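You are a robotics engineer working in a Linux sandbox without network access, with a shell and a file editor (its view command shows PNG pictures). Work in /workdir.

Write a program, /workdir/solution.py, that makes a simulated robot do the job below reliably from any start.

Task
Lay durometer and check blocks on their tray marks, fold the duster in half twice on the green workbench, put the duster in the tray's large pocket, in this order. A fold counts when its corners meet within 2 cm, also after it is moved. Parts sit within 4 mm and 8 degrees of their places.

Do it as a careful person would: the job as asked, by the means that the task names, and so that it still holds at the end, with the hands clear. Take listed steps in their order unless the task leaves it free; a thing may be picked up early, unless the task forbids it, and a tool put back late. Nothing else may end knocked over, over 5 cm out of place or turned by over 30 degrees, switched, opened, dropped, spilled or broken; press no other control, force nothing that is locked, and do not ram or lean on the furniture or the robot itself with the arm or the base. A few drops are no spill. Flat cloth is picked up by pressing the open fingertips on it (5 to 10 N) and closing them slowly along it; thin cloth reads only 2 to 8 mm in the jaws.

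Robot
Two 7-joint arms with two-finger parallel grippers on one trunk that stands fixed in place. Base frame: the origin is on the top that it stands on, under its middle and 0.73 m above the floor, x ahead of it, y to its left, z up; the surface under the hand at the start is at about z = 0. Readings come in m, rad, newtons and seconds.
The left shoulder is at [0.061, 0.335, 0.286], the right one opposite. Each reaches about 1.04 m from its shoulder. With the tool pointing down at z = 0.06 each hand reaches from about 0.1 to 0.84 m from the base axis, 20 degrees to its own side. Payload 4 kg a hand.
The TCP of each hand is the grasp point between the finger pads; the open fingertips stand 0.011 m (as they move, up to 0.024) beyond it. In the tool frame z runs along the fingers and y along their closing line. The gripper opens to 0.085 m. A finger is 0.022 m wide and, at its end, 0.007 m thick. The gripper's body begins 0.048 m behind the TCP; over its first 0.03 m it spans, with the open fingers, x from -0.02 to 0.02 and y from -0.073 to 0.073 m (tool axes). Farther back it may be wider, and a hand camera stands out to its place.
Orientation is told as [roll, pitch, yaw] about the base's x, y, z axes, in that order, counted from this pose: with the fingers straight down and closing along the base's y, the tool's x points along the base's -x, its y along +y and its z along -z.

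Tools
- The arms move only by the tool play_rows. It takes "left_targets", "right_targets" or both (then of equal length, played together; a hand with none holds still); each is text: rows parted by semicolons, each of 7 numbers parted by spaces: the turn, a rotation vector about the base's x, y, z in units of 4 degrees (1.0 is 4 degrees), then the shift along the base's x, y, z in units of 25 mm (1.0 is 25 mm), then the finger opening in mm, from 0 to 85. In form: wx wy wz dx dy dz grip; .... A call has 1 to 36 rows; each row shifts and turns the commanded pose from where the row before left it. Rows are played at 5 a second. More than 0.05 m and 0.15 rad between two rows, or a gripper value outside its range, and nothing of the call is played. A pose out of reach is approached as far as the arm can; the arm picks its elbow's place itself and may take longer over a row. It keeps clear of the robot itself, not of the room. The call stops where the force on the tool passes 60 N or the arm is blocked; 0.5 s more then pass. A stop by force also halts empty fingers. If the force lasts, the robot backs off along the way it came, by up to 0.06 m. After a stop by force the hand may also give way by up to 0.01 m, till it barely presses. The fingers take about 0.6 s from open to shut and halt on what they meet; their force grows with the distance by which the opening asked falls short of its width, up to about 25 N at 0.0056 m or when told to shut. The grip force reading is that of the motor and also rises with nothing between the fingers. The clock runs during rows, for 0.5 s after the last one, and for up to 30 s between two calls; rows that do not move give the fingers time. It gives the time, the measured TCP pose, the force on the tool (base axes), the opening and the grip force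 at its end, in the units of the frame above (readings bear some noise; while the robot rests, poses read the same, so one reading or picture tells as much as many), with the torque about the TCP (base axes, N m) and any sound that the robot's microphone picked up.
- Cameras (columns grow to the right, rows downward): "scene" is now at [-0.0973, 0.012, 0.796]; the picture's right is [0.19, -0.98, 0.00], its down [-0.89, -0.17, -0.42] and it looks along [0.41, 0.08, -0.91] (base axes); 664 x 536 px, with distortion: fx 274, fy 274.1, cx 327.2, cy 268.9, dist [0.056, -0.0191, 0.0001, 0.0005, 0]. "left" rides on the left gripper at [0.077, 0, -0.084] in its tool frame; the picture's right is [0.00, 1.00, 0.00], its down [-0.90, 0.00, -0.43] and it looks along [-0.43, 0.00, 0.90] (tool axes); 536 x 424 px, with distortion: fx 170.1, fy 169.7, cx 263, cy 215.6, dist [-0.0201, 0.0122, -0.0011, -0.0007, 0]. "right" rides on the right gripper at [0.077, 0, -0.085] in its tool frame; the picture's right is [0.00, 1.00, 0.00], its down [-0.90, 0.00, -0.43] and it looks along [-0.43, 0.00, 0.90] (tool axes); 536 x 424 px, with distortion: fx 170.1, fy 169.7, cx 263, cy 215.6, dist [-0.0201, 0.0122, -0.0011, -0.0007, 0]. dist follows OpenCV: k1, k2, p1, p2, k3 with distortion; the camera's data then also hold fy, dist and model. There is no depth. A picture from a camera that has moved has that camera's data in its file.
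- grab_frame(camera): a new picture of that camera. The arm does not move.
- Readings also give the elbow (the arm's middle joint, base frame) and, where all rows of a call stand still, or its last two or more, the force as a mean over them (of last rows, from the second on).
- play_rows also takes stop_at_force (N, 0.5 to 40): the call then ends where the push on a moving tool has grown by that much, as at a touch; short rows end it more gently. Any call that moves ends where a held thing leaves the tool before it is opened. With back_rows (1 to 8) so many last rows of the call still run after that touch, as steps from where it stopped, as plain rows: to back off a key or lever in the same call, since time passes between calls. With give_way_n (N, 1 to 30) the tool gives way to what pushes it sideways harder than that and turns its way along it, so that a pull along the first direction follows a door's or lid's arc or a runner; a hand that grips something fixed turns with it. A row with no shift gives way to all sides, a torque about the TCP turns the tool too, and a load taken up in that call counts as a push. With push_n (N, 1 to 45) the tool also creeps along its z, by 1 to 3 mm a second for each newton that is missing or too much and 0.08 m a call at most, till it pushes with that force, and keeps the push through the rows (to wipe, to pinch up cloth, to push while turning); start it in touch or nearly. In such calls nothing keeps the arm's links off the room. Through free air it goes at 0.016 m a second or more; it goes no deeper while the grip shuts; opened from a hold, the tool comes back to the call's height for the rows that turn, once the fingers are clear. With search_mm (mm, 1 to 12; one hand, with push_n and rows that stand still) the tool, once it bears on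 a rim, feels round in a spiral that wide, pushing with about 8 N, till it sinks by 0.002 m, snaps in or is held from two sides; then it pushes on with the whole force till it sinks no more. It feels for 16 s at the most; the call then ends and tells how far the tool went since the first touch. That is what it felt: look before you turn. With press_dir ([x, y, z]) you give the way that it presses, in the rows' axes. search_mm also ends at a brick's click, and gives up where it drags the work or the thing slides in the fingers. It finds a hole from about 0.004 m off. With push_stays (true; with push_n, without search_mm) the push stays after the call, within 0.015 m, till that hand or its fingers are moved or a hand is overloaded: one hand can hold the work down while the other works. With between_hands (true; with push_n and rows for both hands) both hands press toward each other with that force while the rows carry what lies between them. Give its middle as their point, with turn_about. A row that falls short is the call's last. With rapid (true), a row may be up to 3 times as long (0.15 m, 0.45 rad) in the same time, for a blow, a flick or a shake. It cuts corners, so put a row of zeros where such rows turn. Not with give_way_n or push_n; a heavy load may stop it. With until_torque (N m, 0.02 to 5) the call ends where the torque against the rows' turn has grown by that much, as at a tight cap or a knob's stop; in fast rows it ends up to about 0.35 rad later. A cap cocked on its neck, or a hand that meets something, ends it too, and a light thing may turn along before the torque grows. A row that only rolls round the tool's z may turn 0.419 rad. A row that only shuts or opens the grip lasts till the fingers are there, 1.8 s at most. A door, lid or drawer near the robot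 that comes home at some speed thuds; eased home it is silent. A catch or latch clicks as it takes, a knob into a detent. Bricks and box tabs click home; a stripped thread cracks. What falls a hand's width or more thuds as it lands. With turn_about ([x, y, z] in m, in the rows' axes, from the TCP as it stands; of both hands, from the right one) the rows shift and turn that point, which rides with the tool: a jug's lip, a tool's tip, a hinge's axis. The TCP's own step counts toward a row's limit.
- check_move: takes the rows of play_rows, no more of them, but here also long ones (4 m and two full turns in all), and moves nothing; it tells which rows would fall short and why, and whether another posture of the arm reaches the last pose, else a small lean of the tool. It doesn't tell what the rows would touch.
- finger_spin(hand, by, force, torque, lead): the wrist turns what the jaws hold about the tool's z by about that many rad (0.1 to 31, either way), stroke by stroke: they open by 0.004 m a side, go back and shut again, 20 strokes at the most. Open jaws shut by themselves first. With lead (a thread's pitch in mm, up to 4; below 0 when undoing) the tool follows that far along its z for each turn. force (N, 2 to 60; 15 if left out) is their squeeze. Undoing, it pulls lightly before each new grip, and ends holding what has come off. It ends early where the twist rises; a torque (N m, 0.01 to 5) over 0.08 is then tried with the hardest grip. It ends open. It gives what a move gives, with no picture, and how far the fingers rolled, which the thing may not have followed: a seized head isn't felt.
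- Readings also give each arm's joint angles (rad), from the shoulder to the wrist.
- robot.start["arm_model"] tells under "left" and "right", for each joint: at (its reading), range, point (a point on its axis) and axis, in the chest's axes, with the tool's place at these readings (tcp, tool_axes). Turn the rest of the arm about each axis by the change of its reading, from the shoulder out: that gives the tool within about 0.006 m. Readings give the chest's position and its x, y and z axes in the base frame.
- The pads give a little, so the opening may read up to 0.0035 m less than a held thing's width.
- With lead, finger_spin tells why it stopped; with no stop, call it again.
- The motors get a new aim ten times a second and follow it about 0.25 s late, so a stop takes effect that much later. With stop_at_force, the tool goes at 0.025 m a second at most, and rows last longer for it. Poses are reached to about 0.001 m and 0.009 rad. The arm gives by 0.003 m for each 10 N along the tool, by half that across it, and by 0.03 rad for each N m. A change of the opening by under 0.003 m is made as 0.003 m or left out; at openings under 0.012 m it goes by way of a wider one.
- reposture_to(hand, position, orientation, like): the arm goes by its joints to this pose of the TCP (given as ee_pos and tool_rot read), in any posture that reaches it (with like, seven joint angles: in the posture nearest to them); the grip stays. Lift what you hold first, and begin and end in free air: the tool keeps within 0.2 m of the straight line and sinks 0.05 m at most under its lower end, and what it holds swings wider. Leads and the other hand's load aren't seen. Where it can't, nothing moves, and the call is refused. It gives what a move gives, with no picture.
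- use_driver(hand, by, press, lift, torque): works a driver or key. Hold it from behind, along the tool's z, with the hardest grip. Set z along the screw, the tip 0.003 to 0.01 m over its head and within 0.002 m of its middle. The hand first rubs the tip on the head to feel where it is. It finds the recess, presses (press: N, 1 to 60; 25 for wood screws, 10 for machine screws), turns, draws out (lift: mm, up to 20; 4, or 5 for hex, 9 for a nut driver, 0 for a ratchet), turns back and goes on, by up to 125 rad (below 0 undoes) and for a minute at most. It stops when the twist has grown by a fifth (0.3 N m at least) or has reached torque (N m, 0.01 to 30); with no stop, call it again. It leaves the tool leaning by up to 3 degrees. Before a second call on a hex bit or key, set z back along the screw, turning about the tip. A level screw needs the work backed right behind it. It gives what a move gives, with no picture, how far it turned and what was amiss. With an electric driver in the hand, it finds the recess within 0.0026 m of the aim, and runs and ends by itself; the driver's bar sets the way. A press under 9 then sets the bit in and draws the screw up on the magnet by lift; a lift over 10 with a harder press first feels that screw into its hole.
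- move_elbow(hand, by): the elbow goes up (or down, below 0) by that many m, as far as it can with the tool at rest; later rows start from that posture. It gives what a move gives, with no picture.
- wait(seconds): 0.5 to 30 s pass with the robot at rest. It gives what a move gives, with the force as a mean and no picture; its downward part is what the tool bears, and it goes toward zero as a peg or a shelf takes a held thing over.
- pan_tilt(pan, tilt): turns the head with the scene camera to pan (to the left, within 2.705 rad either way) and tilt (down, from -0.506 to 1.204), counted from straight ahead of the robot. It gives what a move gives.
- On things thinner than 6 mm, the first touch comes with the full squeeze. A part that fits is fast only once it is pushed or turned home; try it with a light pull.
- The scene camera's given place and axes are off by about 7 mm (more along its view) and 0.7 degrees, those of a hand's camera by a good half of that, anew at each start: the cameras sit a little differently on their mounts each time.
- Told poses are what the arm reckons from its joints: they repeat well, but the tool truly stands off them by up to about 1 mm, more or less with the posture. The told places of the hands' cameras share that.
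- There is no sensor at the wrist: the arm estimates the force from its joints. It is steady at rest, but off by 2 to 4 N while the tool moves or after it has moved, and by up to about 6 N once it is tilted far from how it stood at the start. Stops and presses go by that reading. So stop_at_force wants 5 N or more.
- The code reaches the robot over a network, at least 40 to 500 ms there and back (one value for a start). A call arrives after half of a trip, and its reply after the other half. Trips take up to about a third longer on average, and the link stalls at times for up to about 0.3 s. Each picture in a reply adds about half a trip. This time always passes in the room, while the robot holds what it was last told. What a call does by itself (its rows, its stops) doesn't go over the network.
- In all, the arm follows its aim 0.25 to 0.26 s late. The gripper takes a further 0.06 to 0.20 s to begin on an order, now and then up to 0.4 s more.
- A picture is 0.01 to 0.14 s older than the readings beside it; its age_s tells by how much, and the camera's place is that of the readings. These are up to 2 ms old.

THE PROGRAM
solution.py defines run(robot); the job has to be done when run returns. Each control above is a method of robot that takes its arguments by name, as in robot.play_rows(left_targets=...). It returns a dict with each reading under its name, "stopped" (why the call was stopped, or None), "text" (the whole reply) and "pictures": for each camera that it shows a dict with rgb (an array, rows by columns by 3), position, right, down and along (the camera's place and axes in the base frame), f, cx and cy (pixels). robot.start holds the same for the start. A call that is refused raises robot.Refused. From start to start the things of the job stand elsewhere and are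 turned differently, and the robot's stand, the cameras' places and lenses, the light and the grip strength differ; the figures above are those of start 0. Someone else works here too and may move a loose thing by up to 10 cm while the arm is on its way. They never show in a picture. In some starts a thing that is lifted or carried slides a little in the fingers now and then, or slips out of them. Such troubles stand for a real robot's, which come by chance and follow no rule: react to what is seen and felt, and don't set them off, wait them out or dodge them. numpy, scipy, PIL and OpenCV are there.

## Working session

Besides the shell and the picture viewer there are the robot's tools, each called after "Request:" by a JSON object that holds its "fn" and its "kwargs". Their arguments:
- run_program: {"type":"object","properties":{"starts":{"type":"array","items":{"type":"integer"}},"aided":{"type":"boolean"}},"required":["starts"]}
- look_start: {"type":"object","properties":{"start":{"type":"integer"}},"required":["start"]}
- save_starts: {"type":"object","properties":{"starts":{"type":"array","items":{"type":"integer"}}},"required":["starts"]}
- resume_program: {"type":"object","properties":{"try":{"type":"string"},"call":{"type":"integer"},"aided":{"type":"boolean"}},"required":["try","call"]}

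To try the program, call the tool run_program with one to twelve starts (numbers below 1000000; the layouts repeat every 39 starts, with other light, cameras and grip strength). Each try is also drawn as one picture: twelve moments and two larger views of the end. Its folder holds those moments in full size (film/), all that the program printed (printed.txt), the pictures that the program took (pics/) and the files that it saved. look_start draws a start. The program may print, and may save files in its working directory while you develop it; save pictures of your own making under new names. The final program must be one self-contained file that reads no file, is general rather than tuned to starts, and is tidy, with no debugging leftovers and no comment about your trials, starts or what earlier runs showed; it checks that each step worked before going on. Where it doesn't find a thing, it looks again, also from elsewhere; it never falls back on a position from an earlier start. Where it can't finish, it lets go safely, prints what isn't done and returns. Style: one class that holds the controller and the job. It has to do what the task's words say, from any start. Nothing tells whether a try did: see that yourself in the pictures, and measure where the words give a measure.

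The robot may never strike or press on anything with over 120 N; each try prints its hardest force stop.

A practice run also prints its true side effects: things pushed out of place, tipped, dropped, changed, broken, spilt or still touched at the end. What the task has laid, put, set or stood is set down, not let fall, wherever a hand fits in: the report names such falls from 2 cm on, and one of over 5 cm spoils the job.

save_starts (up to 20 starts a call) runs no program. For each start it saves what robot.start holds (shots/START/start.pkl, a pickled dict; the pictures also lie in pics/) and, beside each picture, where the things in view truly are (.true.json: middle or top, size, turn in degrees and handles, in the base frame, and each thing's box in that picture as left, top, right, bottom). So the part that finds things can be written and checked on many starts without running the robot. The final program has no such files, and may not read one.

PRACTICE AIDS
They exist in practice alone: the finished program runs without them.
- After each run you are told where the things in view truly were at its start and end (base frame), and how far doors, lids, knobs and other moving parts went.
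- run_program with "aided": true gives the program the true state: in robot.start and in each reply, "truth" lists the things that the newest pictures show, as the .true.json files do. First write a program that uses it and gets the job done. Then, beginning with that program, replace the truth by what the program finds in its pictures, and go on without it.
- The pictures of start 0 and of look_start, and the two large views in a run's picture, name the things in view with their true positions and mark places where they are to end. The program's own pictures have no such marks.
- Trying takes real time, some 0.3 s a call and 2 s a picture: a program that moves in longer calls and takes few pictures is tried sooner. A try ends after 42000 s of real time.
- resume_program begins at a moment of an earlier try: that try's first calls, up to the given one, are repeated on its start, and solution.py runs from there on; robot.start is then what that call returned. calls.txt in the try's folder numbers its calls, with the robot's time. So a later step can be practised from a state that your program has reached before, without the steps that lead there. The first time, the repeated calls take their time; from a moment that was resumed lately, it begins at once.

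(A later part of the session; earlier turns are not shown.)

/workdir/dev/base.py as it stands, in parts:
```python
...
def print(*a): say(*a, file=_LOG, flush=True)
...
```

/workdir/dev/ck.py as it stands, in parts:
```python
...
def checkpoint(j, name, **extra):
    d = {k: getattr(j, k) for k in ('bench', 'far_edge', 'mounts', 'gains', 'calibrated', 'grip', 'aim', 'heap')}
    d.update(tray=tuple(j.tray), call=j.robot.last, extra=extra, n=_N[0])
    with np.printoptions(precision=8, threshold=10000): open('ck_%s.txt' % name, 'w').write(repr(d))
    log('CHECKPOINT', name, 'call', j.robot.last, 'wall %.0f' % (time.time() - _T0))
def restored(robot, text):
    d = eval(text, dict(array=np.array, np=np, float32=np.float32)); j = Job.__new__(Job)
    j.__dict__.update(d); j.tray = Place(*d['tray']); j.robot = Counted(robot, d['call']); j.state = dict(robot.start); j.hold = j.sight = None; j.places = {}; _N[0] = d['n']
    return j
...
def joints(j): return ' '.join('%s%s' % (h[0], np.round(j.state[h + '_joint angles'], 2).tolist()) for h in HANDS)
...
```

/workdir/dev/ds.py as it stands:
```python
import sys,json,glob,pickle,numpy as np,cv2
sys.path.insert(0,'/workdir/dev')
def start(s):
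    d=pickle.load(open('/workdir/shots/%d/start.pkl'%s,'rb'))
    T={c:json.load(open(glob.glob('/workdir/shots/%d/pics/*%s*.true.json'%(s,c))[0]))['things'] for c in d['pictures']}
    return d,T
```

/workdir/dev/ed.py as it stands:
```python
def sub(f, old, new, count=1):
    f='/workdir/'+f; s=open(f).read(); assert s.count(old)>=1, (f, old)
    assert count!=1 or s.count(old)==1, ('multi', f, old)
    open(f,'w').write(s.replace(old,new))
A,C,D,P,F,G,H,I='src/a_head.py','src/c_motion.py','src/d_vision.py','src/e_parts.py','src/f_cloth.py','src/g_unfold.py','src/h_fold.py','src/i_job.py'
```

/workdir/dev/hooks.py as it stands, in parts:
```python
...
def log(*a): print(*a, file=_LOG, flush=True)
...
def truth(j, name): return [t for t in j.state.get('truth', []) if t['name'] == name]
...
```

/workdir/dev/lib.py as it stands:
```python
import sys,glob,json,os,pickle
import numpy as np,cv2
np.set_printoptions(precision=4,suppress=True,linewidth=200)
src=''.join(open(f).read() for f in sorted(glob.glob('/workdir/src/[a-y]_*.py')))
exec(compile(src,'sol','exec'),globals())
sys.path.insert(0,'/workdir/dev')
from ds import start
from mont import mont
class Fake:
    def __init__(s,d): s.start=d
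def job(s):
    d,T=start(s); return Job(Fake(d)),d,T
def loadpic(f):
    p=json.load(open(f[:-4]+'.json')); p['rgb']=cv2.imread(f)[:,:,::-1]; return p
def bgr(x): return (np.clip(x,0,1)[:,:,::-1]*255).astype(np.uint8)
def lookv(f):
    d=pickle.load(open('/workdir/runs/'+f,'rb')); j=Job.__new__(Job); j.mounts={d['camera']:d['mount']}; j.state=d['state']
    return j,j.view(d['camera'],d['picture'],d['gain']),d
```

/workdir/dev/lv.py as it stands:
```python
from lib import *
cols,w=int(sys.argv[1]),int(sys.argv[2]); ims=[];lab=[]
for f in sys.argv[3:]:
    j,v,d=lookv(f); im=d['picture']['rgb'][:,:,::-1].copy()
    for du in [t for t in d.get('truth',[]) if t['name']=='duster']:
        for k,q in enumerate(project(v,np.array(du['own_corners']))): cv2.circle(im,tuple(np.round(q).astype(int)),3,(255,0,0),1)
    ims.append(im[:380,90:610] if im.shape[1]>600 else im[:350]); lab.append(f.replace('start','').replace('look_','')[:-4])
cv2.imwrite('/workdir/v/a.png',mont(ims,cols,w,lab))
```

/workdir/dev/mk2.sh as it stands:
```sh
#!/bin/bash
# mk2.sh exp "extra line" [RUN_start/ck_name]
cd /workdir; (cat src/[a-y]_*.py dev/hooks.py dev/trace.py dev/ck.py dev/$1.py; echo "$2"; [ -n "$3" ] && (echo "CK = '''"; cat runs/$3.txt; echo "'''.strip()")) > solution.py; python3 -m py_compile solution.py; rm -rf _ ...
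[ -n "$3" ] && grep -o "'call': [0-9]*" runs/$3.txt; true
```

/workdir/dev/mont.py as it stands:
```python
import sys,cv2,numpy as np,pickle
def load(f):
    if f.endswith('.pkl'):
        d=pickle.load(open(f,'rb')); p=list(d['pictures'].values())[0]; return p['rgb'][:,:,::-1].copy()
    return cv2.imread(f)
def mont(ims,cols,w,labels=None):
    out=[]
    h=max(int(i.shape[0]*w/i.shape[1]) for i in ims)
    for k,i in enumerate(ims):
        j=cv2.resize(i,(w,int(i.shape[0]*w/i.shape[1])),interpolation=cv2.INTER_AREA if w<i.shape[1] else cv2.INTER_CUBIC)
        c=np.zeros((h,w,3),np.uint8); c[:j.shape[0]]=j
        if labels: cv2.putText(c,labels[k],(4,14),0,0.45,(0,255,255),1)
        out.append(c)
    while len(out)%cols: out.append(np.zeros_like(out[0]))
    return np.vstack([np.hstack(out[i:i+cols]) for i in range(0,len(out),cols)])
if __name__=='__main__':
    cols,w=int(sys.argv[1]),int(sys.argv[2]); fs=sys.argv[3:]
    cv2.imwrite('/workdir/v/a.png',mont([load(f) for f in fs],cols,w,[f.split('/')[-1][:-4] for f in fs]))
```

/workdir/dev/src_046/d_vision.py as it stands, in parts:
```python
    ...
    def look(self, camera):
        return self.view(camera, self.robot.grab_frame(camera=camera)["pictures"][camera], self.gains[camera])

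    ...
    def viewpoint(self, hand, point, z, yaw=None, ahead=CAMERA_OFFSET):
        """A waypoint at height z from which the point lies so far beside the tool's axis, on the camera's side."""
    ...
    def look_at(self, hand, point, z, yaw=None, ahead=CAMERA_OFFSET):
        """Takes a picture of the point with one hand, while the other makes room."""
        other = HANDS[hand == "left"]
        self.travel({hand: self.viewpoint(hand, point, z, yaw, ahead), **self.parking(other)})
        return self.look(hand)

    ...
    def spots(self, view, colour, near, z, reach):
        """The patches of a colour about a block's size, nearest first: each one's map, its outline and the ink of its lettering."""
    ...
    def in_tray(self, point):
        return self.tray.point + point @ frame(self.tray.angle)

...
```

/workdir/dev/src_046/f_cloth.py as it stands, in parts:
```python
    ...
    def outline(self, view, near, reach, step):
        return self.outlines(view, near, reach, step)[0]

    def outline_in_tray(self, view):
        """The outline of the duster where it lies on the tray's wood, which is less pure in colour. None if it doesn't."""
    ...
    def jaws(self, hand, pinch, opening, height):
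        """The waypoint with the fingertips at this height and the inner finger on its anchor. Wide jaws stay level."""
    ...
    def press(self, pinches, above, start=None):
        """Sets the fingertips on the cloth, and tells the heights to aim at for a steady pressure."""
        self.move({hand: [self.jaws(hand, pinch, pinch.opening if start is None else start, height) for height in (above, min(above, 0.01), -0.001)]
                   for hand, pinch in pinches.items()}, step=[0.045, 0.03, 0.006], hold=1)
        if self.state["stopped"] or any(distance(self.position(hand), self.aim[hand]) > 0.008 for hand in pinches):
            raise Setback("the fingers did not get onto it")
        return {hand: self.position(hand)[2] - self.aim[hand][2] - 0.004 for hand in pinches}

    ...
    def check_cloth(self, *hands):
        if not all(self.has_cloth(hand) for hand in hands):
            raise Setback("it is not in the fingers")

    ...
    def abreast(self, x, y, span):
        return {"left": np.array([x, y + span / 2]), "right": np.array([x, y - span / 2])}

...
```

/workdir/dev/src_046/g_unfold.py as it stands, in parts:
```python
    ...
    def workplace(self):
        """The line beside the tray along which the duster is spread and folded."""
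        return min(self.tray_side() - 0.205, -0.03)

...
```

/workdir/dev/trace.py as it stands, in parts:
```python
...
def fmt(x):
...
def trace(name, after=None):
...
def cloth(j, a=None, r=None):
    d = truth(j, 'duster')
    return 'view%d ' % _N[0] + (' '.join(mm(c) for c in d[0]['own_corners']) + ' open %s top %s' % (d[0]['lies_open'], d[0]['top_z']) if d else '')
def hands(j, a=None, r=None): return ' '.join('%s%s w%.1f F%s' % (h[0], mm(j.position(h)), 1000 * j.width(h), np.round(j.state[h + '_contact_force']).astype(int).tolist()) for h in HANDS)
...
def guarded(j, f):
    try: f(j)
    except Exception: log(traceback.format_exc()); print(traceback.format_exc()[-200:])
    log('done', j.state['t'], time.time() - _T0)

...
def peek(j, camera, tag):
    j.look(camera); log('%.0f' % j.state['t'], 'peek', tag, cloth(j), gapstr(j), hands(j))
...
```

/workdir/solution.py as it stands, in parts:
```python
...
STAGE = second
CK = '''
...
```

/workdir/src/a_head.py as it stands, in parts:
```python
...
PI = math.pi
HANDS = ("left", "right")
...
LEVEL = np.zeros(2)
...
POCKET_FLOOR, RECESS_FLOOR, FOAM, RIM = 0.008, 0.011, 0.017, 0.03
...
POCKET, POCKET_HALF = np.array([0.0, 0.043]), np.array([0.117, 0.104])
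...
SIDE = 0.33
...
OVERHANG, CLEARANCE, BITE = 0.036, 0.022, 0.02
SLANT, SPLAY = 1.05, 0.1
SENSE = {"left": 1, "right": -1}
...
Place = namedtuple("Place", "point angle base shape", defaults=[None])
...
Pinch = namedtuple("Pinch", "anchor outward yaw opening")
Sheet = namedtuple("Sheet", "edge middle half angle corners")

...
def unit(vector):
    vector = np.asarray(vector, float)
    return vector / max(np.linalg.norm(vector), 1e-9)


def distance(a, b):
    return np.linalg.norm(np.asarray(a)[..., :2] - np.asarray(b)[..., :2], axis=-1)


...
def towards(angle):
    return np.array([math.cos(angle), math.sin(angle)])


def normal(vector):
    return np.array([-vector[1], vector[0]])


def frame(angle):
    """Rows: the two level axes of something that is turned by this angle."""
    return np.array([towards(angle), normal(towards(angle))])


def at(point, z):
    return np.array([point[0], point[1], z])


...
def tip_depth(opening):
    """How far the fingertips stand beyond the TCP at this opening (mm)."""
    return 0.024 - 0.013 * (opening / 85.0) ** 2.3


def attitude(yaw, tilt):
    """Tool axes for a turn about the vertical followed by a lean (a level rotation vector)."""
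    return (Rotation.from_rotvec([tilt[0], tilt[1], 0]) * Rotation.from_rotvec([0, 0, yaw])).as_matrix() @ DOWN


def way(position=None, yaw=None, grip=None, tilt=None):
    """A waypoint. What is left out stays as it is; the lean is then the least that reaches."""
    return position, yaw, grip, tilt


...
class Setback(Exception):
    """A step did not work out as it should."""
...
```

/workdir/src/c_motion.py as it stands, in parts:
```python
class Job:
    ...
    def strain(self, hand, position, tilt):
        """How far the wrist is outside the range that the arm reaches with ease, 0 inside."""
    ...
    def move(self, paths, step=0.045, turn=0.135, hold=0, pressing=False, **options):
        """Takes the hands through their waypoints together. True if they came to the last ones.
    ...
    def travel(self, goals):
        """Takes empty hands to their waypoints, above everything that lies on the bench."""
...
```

```bash
cd /workdir; cat > src/h_clamp.py <<'E'

    # ---------------------------------------------- holding the duster's faces

    def slide(self, spots, *stations):
        """Presses on the duster at the spots and takes it along. A station tells where their middle is then, and how far it has turned."""
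        middle, opening = np.mean(list(spots.values()), axis=0), 70.0 / len(spots)

        def pins(centre, turn):
            return {hand: Pinch(centre + (spot - middle) @ frame(turn), LEVEL, PI + turn - stations[-1][1] / len(spots), opening)
                    for hand, spot in spots.items()}

        self.travel({hand: self.jaws(hand, pin, opening, 0.045) for hand, pin in pins(middle, 0.0).items()})
        heights = self.press(pins(middle, 0.0), 0.025)
        path = [(pins(*station), 0.002) for station in stations] + [(pins(*stations[-1]), lift) for lift in (0.003, 0.012, 0.05)]
        self.move({hand: [self.jaws(hand, pin[hand], opening, heights[hand] + lift) for pin, lift in path] for hand in spots}, step=0.02, pressing=True)

    def sideways(self, hand, tip, slant, roll=0.0, splay=None, opening=0.0):
        """The waypoint of a hand that points in from its own side, with the lower fingertip at this place. It splays so as to reach."""
        for swing in sorted(SPLAY + np.linspace(-0.6, 0.6, 13), key=lambda angle: abs(angle - SPLAY)) if splay is None else [splay]:
            tilt, yaw = -slant * normal(towards(-SENSE[hand] * (PI / 2 + swing))), PI - SENSE[hand] * (swing + roll)
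            axes = attitude(yaw, tilt)
            position = tip + axes[:, 1] * np.sign(axes[2, 1]) * opening / 2000 - axes[:, 2] * tip_depth(opening)
            if self.strain(hand, position, tilt) == 0:
                break
        return way(position, yaw, opening, tilt)

    def overhang(self, hand, guess):
        """Where the duster's side crosses the bench's far edge, and how far it reaches beyond."""
        view = self.look(hand)
        edge = self.outline(view, guess, 0.12, 0.001)
        side = np.median([SENSE[hand] * (SENSE[hand] * edge[np.abs(edge[:, 0] - self.far_edge - ahead) < 0.002, 1]).max()
                          for ahead in np.arange(-0.008, 0.009, 0.004)])
        return side, edge[np.abs(edge[:, 1] - side) < 0.02, 0].max() - self.far_edge - 0.003

    def clamp(self, width):
        """Takes the two corners that hang over the bench's far edge by their faces."""
        guesses = self.abreast(self.far_edge, self.workplace(), width)
        self.travel({hand: self.viewpoint(hand, point, 0.09, PI)
                     for hand, point in self.abreast(self.far_edge + 0.1, self.workplace(), max(width, 0.2)).items()})
        corners = {hand: self.overhang(hand, guesses[hand]) for hand in HANDS}
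        path = [(-0.03, 0.05, 60.0), (-0.02, -0.032, 60.0), (BITE, -0.032, 60.0), (BITE, -0.014, 60.0), (BITE, -0.004, 44.0), (BITE, -0.002, 28.0),
                (BITE, -0.001, 14.0), (BITE, 0.0, 0.0)]
        self.move({hand: [self.sideways(hand, np.array([self.far_edge + CLEARANCE, side - SENSE[hand] * inside, z]), SLANT, 0.0, SPLAY, opening)
                          for inside, z, opening in path] for hand, (side, _) in corners.items()},
                  step=[0.045, 0.03, 0.02, 0.01, 0.006, 0.006, 0.006, 0.006], hold=2)
        self.check_cloth(*HANDS)
        left, right = corners["left"][0], corners["right"][0]
        return Clamp((left + right) / 2, left - right - 2 * BITE - 0.002, {hand: corners[hand][1] - CLEARANCE for hand in HANDS})

    def clamped(self, points, height, *stance):
        return {hand: self.sideways(hand, at(point, height), *stance) for hand, point in points.items()}

    def station(self, clamp, ahead, height, *stance):
        return self.clamped(self.abreast(self.far_edge + ahead, clamp.y, clamp.span), height, *stance)

    def lay_off(self, points, height, stance, opening):
        """Opens the fingers and draws them out sideways from under the corners."""
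        self.move({hand: [self.sideways(hand, at(point + (0.0, SENSE[hand] * out), height + rise), *stance, opening)
                          for out, rise in ((0.0, 0.0), (0.0, 0.0), (0.028, 0.004), (0.035, 0.05))]
                   for hand, point in points.items()}, step=0.012)

    def push_out(self, sheet):
        """Slides the spread duster until its far side hangs over the bench's edge."""
        middle = (sheet.corners[0].tip + sheet.corners[3].tip) / 2 - 0.06 * towards(sheet.angle)
        aside = (sheet.half[1] - 0.05) * normal(towards(sheet.angle))
        self.slide({hand: middle + SENSE[hand] * aside for hand in HANDS}, (np.array([self.far_edge + OVERHANG - 0.06, self.workplace()]), -sheet.angle))

    def turn_strip(self, strip):
        """Turns the strip by a quarter, so that its right end hangs over the bench's edge."""
        aside, beyond = (strip.half[1] - 0.06) * normal(towards(strip.angle)), OVERHANG - strip.half[1]
        self.slide({hand: strip.middle + SENSE[hand] * aside for hand in HANDS},
                   *[(np.array([self.far_edge + ahead, self.workplace()]), turn - strip.angle)
                     for ahead, turn in ((-0.17, 0.3), (-0.19, 0.65), (-0.195, 1.0), (-0.18, 1.3), (-0.16, PI / 2), (beyond, PI / 2))])

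    def turn_packet(self, packet):
        """Turns the folded duster by a quarter, so that its loose corners hang over the bench's edge."""
        self.slide({"right": packet.middle}, *[(np.array([self.far_edge + ahead, self.workplace()]), -PI / 2 - packet.angle)
                                               for ahead in (-0.14, OVERHANG - packet.half[1])])

    def lay_on(self, clamp, ahead, forward, stance, opening):
        """Sets the corners in the fingers on the two that lie about so far from the bench's edge, in the direction in which the hands are going."""
        points = {}
        for hand, guess in self.abreast(self.far_edge + ahead, clamp.y, clamp.span + 2 * BITE).items():
            corner = corner_of(self.outline(self.look(hand), guess, 0.12, 0.001), guess, unit((-forward, -SENSE[hand])))
            if corner is None:
                raise Setback("its lower corners do not show")
            points[hand] = corner.tip - (forward * (clamp.excess[hand] - 0.003), SENSE[hand] * BITE)
        middle = (points["left"] + points["right"]) / 2
        points = {hand: middle + unit(point - middle) * min(distance(point, middle), clamp.span / 2) for hand, point in points.items()}
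        self.convey(self.clamped({hand: point - (0.012 * forward, 0.0) for hand, point in points.items()}, 0.04, *stance),
                    self.clamped(points, 0.01, *stance), step=0.015)
        self.lay_off(points, 0.01, stance, opening)

    def fold_sheet(self):
        """Hangs the duster up by its far corners, draws its lower half in over the bench's edge, and lays the upper half back onto it."""
        clamp = self.clamp(SIDE)
        self.convey(self.station(clamp, 0.025, 0.04, SLANT, 0.3, SPLAY), self.station(clamp, 0.035, 0.2, SLANT, 1.0), self.station(clamp, 0.05, 0.345, SLANT, 1.2), hold=2)
        self.convey(*[self.station(clamp, ahead, height, SLANT, 1.3) for ahead, height in ((0.05, 0.25), (-0.07, 0.175), (-0.22, 0.155))])
        self.convey(self.station(clamp, -0.16, 0.145, SLANT, 1.1), self.station(clamp, -0.1, 0.085, SLANT, 0.5), step=0.025)
        self.lay_on(clamp, -0.025, 1, (0.8, 0.0, SPLAY), 14.0)

    def fold_strip(self):
        """Lays the strip's far end over onto its near end."""
        clamp = self.clamp(SIDE / 2)
        self.convey(self.station(clamp, 0.0, 0.035, SLANT, 0.3, SPLAY), self.station(clamp, -0.06, 0.105, SLANT, 0.8, 0.2), self.station(clamp, -0.13, 0.16, SLANT, 1.3, 0.3),
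                    self.station(clamp, -0.19, 0.14, 0.95, 1.8, 0.4), self.station(clamp, -0.235, 0.09, 0.8, 2.1, 0.5), step=0.025)
        self.lay_on(clamp, OVERHANG - SIDE, -1, (0.65, 2.4, 0.5), 18.0)

    def lift_in(self):
        """Hangs the folded duster up by its far corners and lays it into the pocket."""
        clamp = self.clamp(SIDE / 2)
        x, y = self.in_tray(POCKET)
        over, ahead = clamp._replace(y=y), x - self.far_edge
        self.convey(self.station(clamp, 0.025, 0.04, SLANT, 0.3, SPLAY), self.station(clamp, -0.03, 0.2, 0.8, 1.1), self.station(over, ahead - 0.07, 0.22, 0.8, 1.2), hold=2)
        points = {hand: point - (clamp.excess[hand], 0.0) for hand, point in self.abreast(x + SIDE / 4, y, clamp.span).items()}
        self.convey(self.station(over, ahead - 0.085, 0.17, 0.8, 1.2), self.station(over, ahead - 0.01, 0.1, 0.7, 0.7),
                    self.clamped(points, POCKET_FLOOR + 0.012, 0.55, 0.0, SPLAY), step=0.025)
        self.lay_off(points, POCKET_FLOOR + 0.012, (0.55, 0.0, SPLAY), 22.0)
E
cd dev; python3 - <<'E'
from ed import *
sub(A,'Sheet = namedtuple(','Clamp = namedtuple("Clamp", "y span excess")\nSheet = namedtuple(')
E
cat > f1.py <<'E'
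for n in ('overhang', 'slide', 'clamp', 'lay_off'): trace(n, lambda j, a, r: cloth(j) + ' ' + hands(j))
_convey = Job.convey
def convey(j, *a, **k):
    _convey(j, *a, **k)
    if PEEK: peek(j, PEEK, 'convey'); log('   ', joints(j))
Job.convey = convey
_clamp = Job.clamp
def clamp(j, *a):
    r = _clamp(j, *a); peek(j, 'left', 'clamped'); return r
Job.clamp = clamp
_corner_of = corner_of
def corner_of(*a):
    r = _corner_of(*a); log('   corner', fmt(r)); return r
PEEK = 'scene'
def first(j):
    sheet = j.sheet(j.extra['middle'])
    j.push_out(sheet); checkpoint(j, 'out')
    j.fold_sheet()
    strip = j.sheet(np.array([j.far_edge - 0.11, j.workplace()]), 0.2)
    j.move({'right': way()}); checkpoint(j, 'strip', middle=strip.middle)
    second(j, strip)
def second(j, strip=None):
    strip = strip or j.sheet(j.extra['middle'], 0.2)
    j.turn_strip(strip); checkpoint(j, 'turned')
    turned(j)
def turned(j):
    j.fold_strip()
    packet = j.sheet(np.array([j.far_edge - 0.21, j.workplace()]), 0.15)
    j.move({'right': way()}); checkpoint(j, 'packet', middle=packet.middle)
    third(j, packet)
def third(j, packet=None):
    packet = packet or j.sheet(j.extra['middle'], 0.15)
    j.turn_packet(packet)
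    t = truth(j, 'wooden kit tray')
    if t: j.tray = Place(np.array(t[0]['centre'][:2]), PI / 2, 0.0)
    j.lift_in()
    j.outline_in_tray(j.look_at('left', j.in_tray(POCKET), 0.2, ahead=0.06))
def run(robot): guarded(restored(robot, CK), STAGE)
E
cat > fl.sh <<'E'
#!/bin/bash
# fl.sh RUN_startS : compact log
cd /workdir; sed -E 's/ F\[[^]]*\]//g; s/ open [0-9.]+//; s/(slide) \[.*\] -> None/\1/; s/(lay_off) \[.*\] -> None/\1/' runs/$1/log.txt | cut -c1-${W:-260}
E
chmod +x fl.sh; ./mk2.sh f1 "STAGE = turned" 050_start2/ck_turned
```

```text
'call': 76
```

Request:
{"fn": "resume_program", "kwargs": {"try": "050_start2", "call": 76, "aided": true}}

```text
start 2: the program ran to its end; ended at 264 s after 30 calls; force stops 0; side effects: hk yellow on the floor; hk red on the floor; hk blue on the floor; picture: runs/051_start2/film.png
truly, at the start (base frame, m): dial durometer middle [0.191, -0.134, 0.012], turned -142.0 degrees; check block middle [0.419, -0.275, 0.01], turned 104.0 degrees; check block middle [0.329, -0.188, 0.01], turned -104.0 degrees; check block middle [0.331, -0.252, 0.01], turned -56.0 degrees; duster middle [0.338, 0.043, 0.019], its own corners [[0.427, 0.015, 0.016], [0.369, 0.114, 0.001], [0.335, 0.111, 0.022], [0.277, -0.044, 0.001]], 27% lying open; green workbench top [0.22, 0.133, 0.0], turned 90.0 degrees; tray's large pocket top [0.317, 0.395, 0.008], turned 90.0 degrees; wooden kit tray middle [0.36, 0.395, 0.015], turned 90.0 degrees
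truly, at the end (base frame, m): dial durometer middle [0.191, -0.204, 0.012], turned -147.0 degrees; check block middle [0.504, -0.485, -0.715], turned 120.0 degrees; check block middle [0.065, -1.173, -0.72], turned -81.0 degrees; check block middle [-0.39, -0.458, -0.72], turned 16.0 degrees; duster middle [0.326, 0.395, 0.014], its own corners [[0.399, 0.476, 0.018], [0.405, 0.47, 0.018], [0.401, 0.472, 0.019], [0.394, 0.475, 0.021]], 25% lying open; green workbench top [0.22, 0.133, 0.0], turned 90.0 degrees; tray's large pocket top [0.317, 0.394, 0.008], turned 90.0 degrees; wooden kit tray middle [0.36, 0.394, 0.015], turned 90.0 degrees
```

```bash
cd /workdir; dev/fl.sh 051_start2; cd dev; python3 lv.py 4 400 $(ls ../runs/051_start2/look_*.pkl | tail -12| sed 's#../runs/##')
```

```text
196 overhang [left [0.56, 0.053]] -> [0.0525 0.0320] view22 (269 57 2) (590 51 -9) (590 46 -6) (265 46 4) top 0.016 l(584 70 89) w29.4 r(582 -130 90) w29.4
196 overhang [right [0.56, -0.112]] -> [-0.1135 0.0340] view23 (269 57 2) (590 51 -9) (590 46 -6) (265 46 4) top 0.016 l(584 70 89) w29.4 r(582 -130 90) w29.4
203 clamp [0.1650] -> [-0.0305 0.1240 {l:0.0100 r:0.0120}] view23 (269 57 2) (591 50 15) (592 46 14) (265 46 4) top 0.016 l(584 51 16) w1.9 r(584 -112 17) w1.9
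203 peek clamped view24 (269 57 2) (591 50 15) (592 46 14) (265 46 4) top 0.016  gaps 21(1 -4 -1) 30(-4 -11 2) max 11 l(584 51 16) w1.9 r(584 -112 17) w1.9
208 peek convey view25 (268 57 1) (325 43 110) (326 42 105) (263 46 4) top 0.11  gaps 21(1 -1 -5) 30(-5 -11 3) max 12 l(334 46 104) w1.9 r(333 -107 102) w1.9
    l[-0.51, 1.2, -1.25, 2.04, 0.49, 0.6, 1.78] r[-0.71, 1.61, -1.66, 2.07, 1.0, 1.06, 1.36]
   corner C(269 55 in-43 a95 b6)
   corner C(259 -107 in44 a89 b2)
212 peek convey view28 (262 60 2) (273 45 35) (276 44 30) (256 49 1) top 0.035  gaps 10(11 -15 33) 20(14 -16 28) 21(3 -1 -5) 30(-6 -11 -1) 31(-17 4 -34) 32(-20 5 -29) max 38 l(283 46 32) w2.6 r(276 -98 31) w2.6
    l[-0.3, 1.11, -1.0, 2.22, 0.78, 0.29, 1.78] r[-0.6, 1.6, -1.51, 2.29, 1.36, 0.95, 1.3]
215 lay_off view28 (263 80 1) (267 83 2) (266 81 2) (258 73 2) top 0.02 l(285 81 80) w18.2 r(276 -130 80) w18.2
222 sheet [[0.35, -0.03] 0.1500] -> S((328 -13) (167 170) a-10 b(1 8 5 1) E0.26) view29 (263 80 1) (267 83 2) (266 81 2) (258 73 2) top 0.02 gaps 10(4 3 1) 20(3 1 1) 21(-1 -2 0) 30(-5 -7 1) 31(-9 -10 0) 32(-8 -8 0) max 13
CHECKPOINT packet call 91 wall 205
233 slide view29 (586 51 -10) (594 47 2) (592 48 1) (582 54 1) top 0.021 l(419 440 220) w18.2 r(511 -30 65) w70.1
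237 overhang [left [0.56, 0.053]] -> [0.0495 0.0310] view30 (586 51 -10) (594 47 2) (592 48 1) (582 54 1) top 0.021 l(582 70 90) w18.2 r(582 -130 90) w70.1
237 overhang [right [0.56, -0.112]] -> [-0.1135 0.0330] view31 (586 51 -10) (594 47 2) (592 48 1) (582 54 1) top 0.021 l(582 70 90) w18.2 r(582 -130 90) w70.1
244 clamp [0.1650] -> [-0.0320 0.1210 {l:0.0090 r:0.0110}] view31 (587 48 16) (593 44 17) (590 45 16) (580 50 18) top 0.021 l(584 46 17) w3.2 r(584 -111 17) w3.5
244 peek clamped view32 (587 48 16) (593 44 17) (590 45 16) (580 50 18) top 0.021  gaps 10(6 -4 1) 20(3 -3 0) 21(-3 1 -1) 30(-7 2 2) 31(-13 6 1) 32(-10 5 2) max 14 l(584 46 17) w3.2 r(584 -111 17) w3.5
250 peek convey view33 (249 467 235) (248 462 236) (247 467 233) (246 475 229) top 0.242  gaps 10(-1 -5 1) 20(-2 0 -2) 21(-1 5 -3) 30(-3 8 -6) 31(-2 13 -7) 32(-1 8 -4) max 14 l(247 470 231) w2.9 r(247 323 235) w3.2
    l[-1.82, 0.98, -1.39, 1.83, 0.22, 1.52, 1.56] r[0.56, 0.78, -0.94, 1.65, 0.87, 0.26, -0.56]
254 peek convey view34 (395 465 41) (400 461 39) (394 463 40) (385 466 42) top 0.043  gaps 10(5 -4 -2) 20(-1 -2 -1) 21(-6 2 1) 30(-10 1 1) 31(-15 5 3) 32(-9 3 2) max 16 l(392 464 41) w3.5 r(390 324 42) w3.5
    l[-1.16, 0.99, -0.75, 1.77, 0.22, 0.97, 0.51] r[0.62, 1.17, -0.73, 1.2, 0.46, 0.52, -1.06]
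  SHORT t 257.3 None []
    left miss [ 0.002  0.012 -0.     0.009  0.036 -0.01 ] aim [ 0.391  0.493  0.096  3.042 -0.547  0.055] [-1.237, 0.88, -0.796, 1.714, 0.204, 1.08, 0.52]
    right miss [ 0.002 -0.011 -0.005 -0.008 -0.032 -0.004] aim [0.389 0.297 0.096 3.242 0.547 0.055] [0.578, 1.025, -0.726, 1.311, 0.461, 0.578, -1.136]
257 lay_off view34 (399 476 18) (405 470 18) (401 472 19) (394 475 21) top 0.035 l(393 505 95) w22.4 r(390 285 90) w22.4
263 outline_in_tray [view35] -> E0.25 view35 (399 476 18) (405 470 18) (401 472 19) (394 475 21) top 0.035 gaps 10(6 -6 0) 20(2 -4 1) 21(-4 2 1) 30(-5 -1 3) 31(-11 5 3) 32(-7 3 2) max 12 S((324 392) (164 167) a-2 b(4 4 5 6) E0.25) out -0.013
done 263.1 477.92041778564453
```

View /workdir/v/a.png

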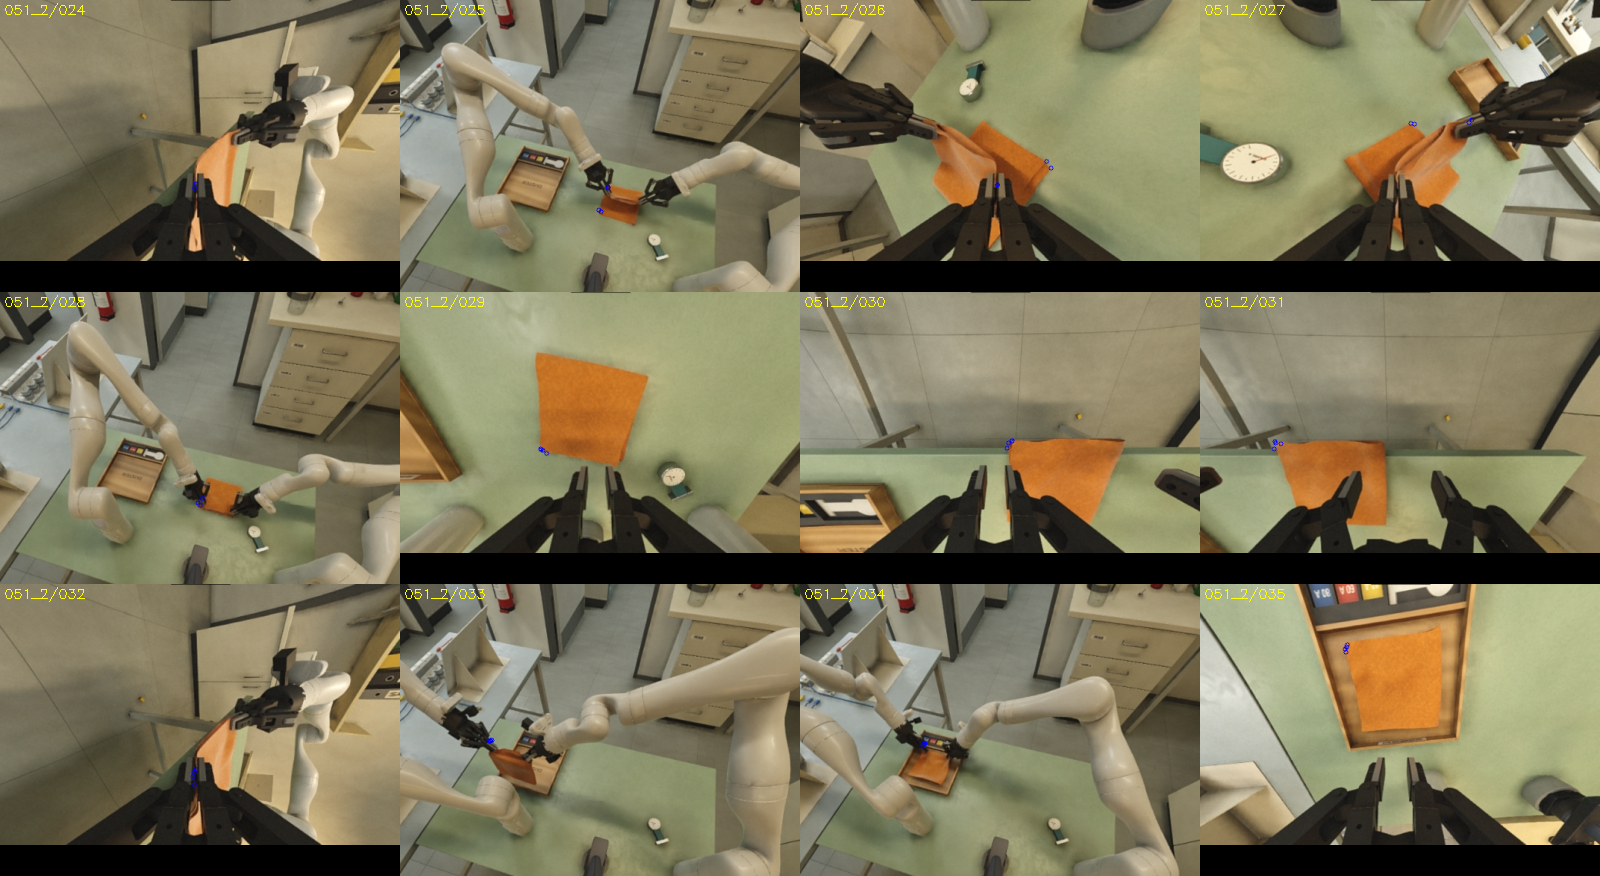

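```bash
cd /workdir; grep -E "peek|lay_off" runs/051_start2/log.txt | sed -E 's/.*(view[0-9]+).* (l\(.*)/\1 \2/'; tail -8 runs/051_start2/calls.txt | cut -c1-200; cd dev; python3 - <<'E'
from lib import *
j,v,d=lookv('051_start2/look_034.pkl'); im=d['picture']['rgb'][:,:,::-1]
cv2.imwrite('/workdir/v/a.png',cv2.resize(im[110:280,170:380],None,fx=5,fy=5,interpolation=cv2.INTER_CUBIC))
print(d['state']['left_wrist_torque'],d['state']['right_wrist_torque'],d['state']['left_tool_rot'],d['state']['right_tool_rot'],d['state']['text'][:600])
E
```

```text
view24 l(584 51 16) w1.9 F[-4, -1, 0] r(584 -112 17) w1.9 F[4, 4, 7]
view25 l(334 46 104) w1.9 F[-3, -6, -5] r(333 -107 102) w1.9 F[3, 8, 1]
view28 l(283 46 32) w2.6 F[-2, -8, 1] r(276 -98 31) w2.6 F[3, 8, 5]
view28 l(285 81 80) w18.2 F[-1, 2, -5] r(276 -130 80) w18.2 F[-1, 1, -1]
view32 l(584 46 17) w3.2 F[-2, -3, 1] r(584 -111 17) w3.5 F[4, 7, 9]
view33 l(247 470 231) w2.9 F[-2, -16, -5] r(247 323 235) w3.2 F[2, 19, 0]
view34 l(392 464 41) w3.5 F[-2, -18, -1] r(390 324 42) w3.5 F[1, 19, 1]
view34 l(393 505 95) w22.4 F[-2, 2, -4] r(390 285 90) w22.4 F[1, 0, -3]
99 244.0 s grab_frame
100 250.3 s play_rows
101 250.6 s grab_frame
102 254.3 s play_rows
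103 254.6 s grab_frame
104 257.3 s play_rows
105 263.1 s play_rows
106 263.4 s grab_frame
[-1.14, 0.04, -0.07] [0.37, 0.33, 0.21] [0.576, -0.021, 3.011] [-0.569, -0.02, -3.018] t: 254.3
left_ee_pos: [0.392, 0.4637, 0.0413]
left_tool_rot: [0.576, -0.021, 3.011]
left_contact_force: [-1.5, -17.8, -1.3]
left_wrist_torque: [-1.14, 0.04, -0.07]
left_width: 0.0035
left_grasp_force: 43.7
left_joint angles: [-1.155, 0.993, -0.75, 1.766, 0.225, 0.972, 0.51]
left_elbow: [0.195, 0.6532, 0.519]
right_ee_pos: [0.3898, 0.3243, 0.0421]
right_tool_rot: [-0.569, -0.02, -3.018]
right_contact_force: [1.1, 19.1, 0.7]
right_wrist_torque: [0.37, 0.33, 0.21]
right_width: 0.0035
right_grasp_force: 43.9
right_joint angles: [0.616, 1.168, -0.731, 1.204, 0.457, 0.525, -1.058]
right_elbow: [0.37
```

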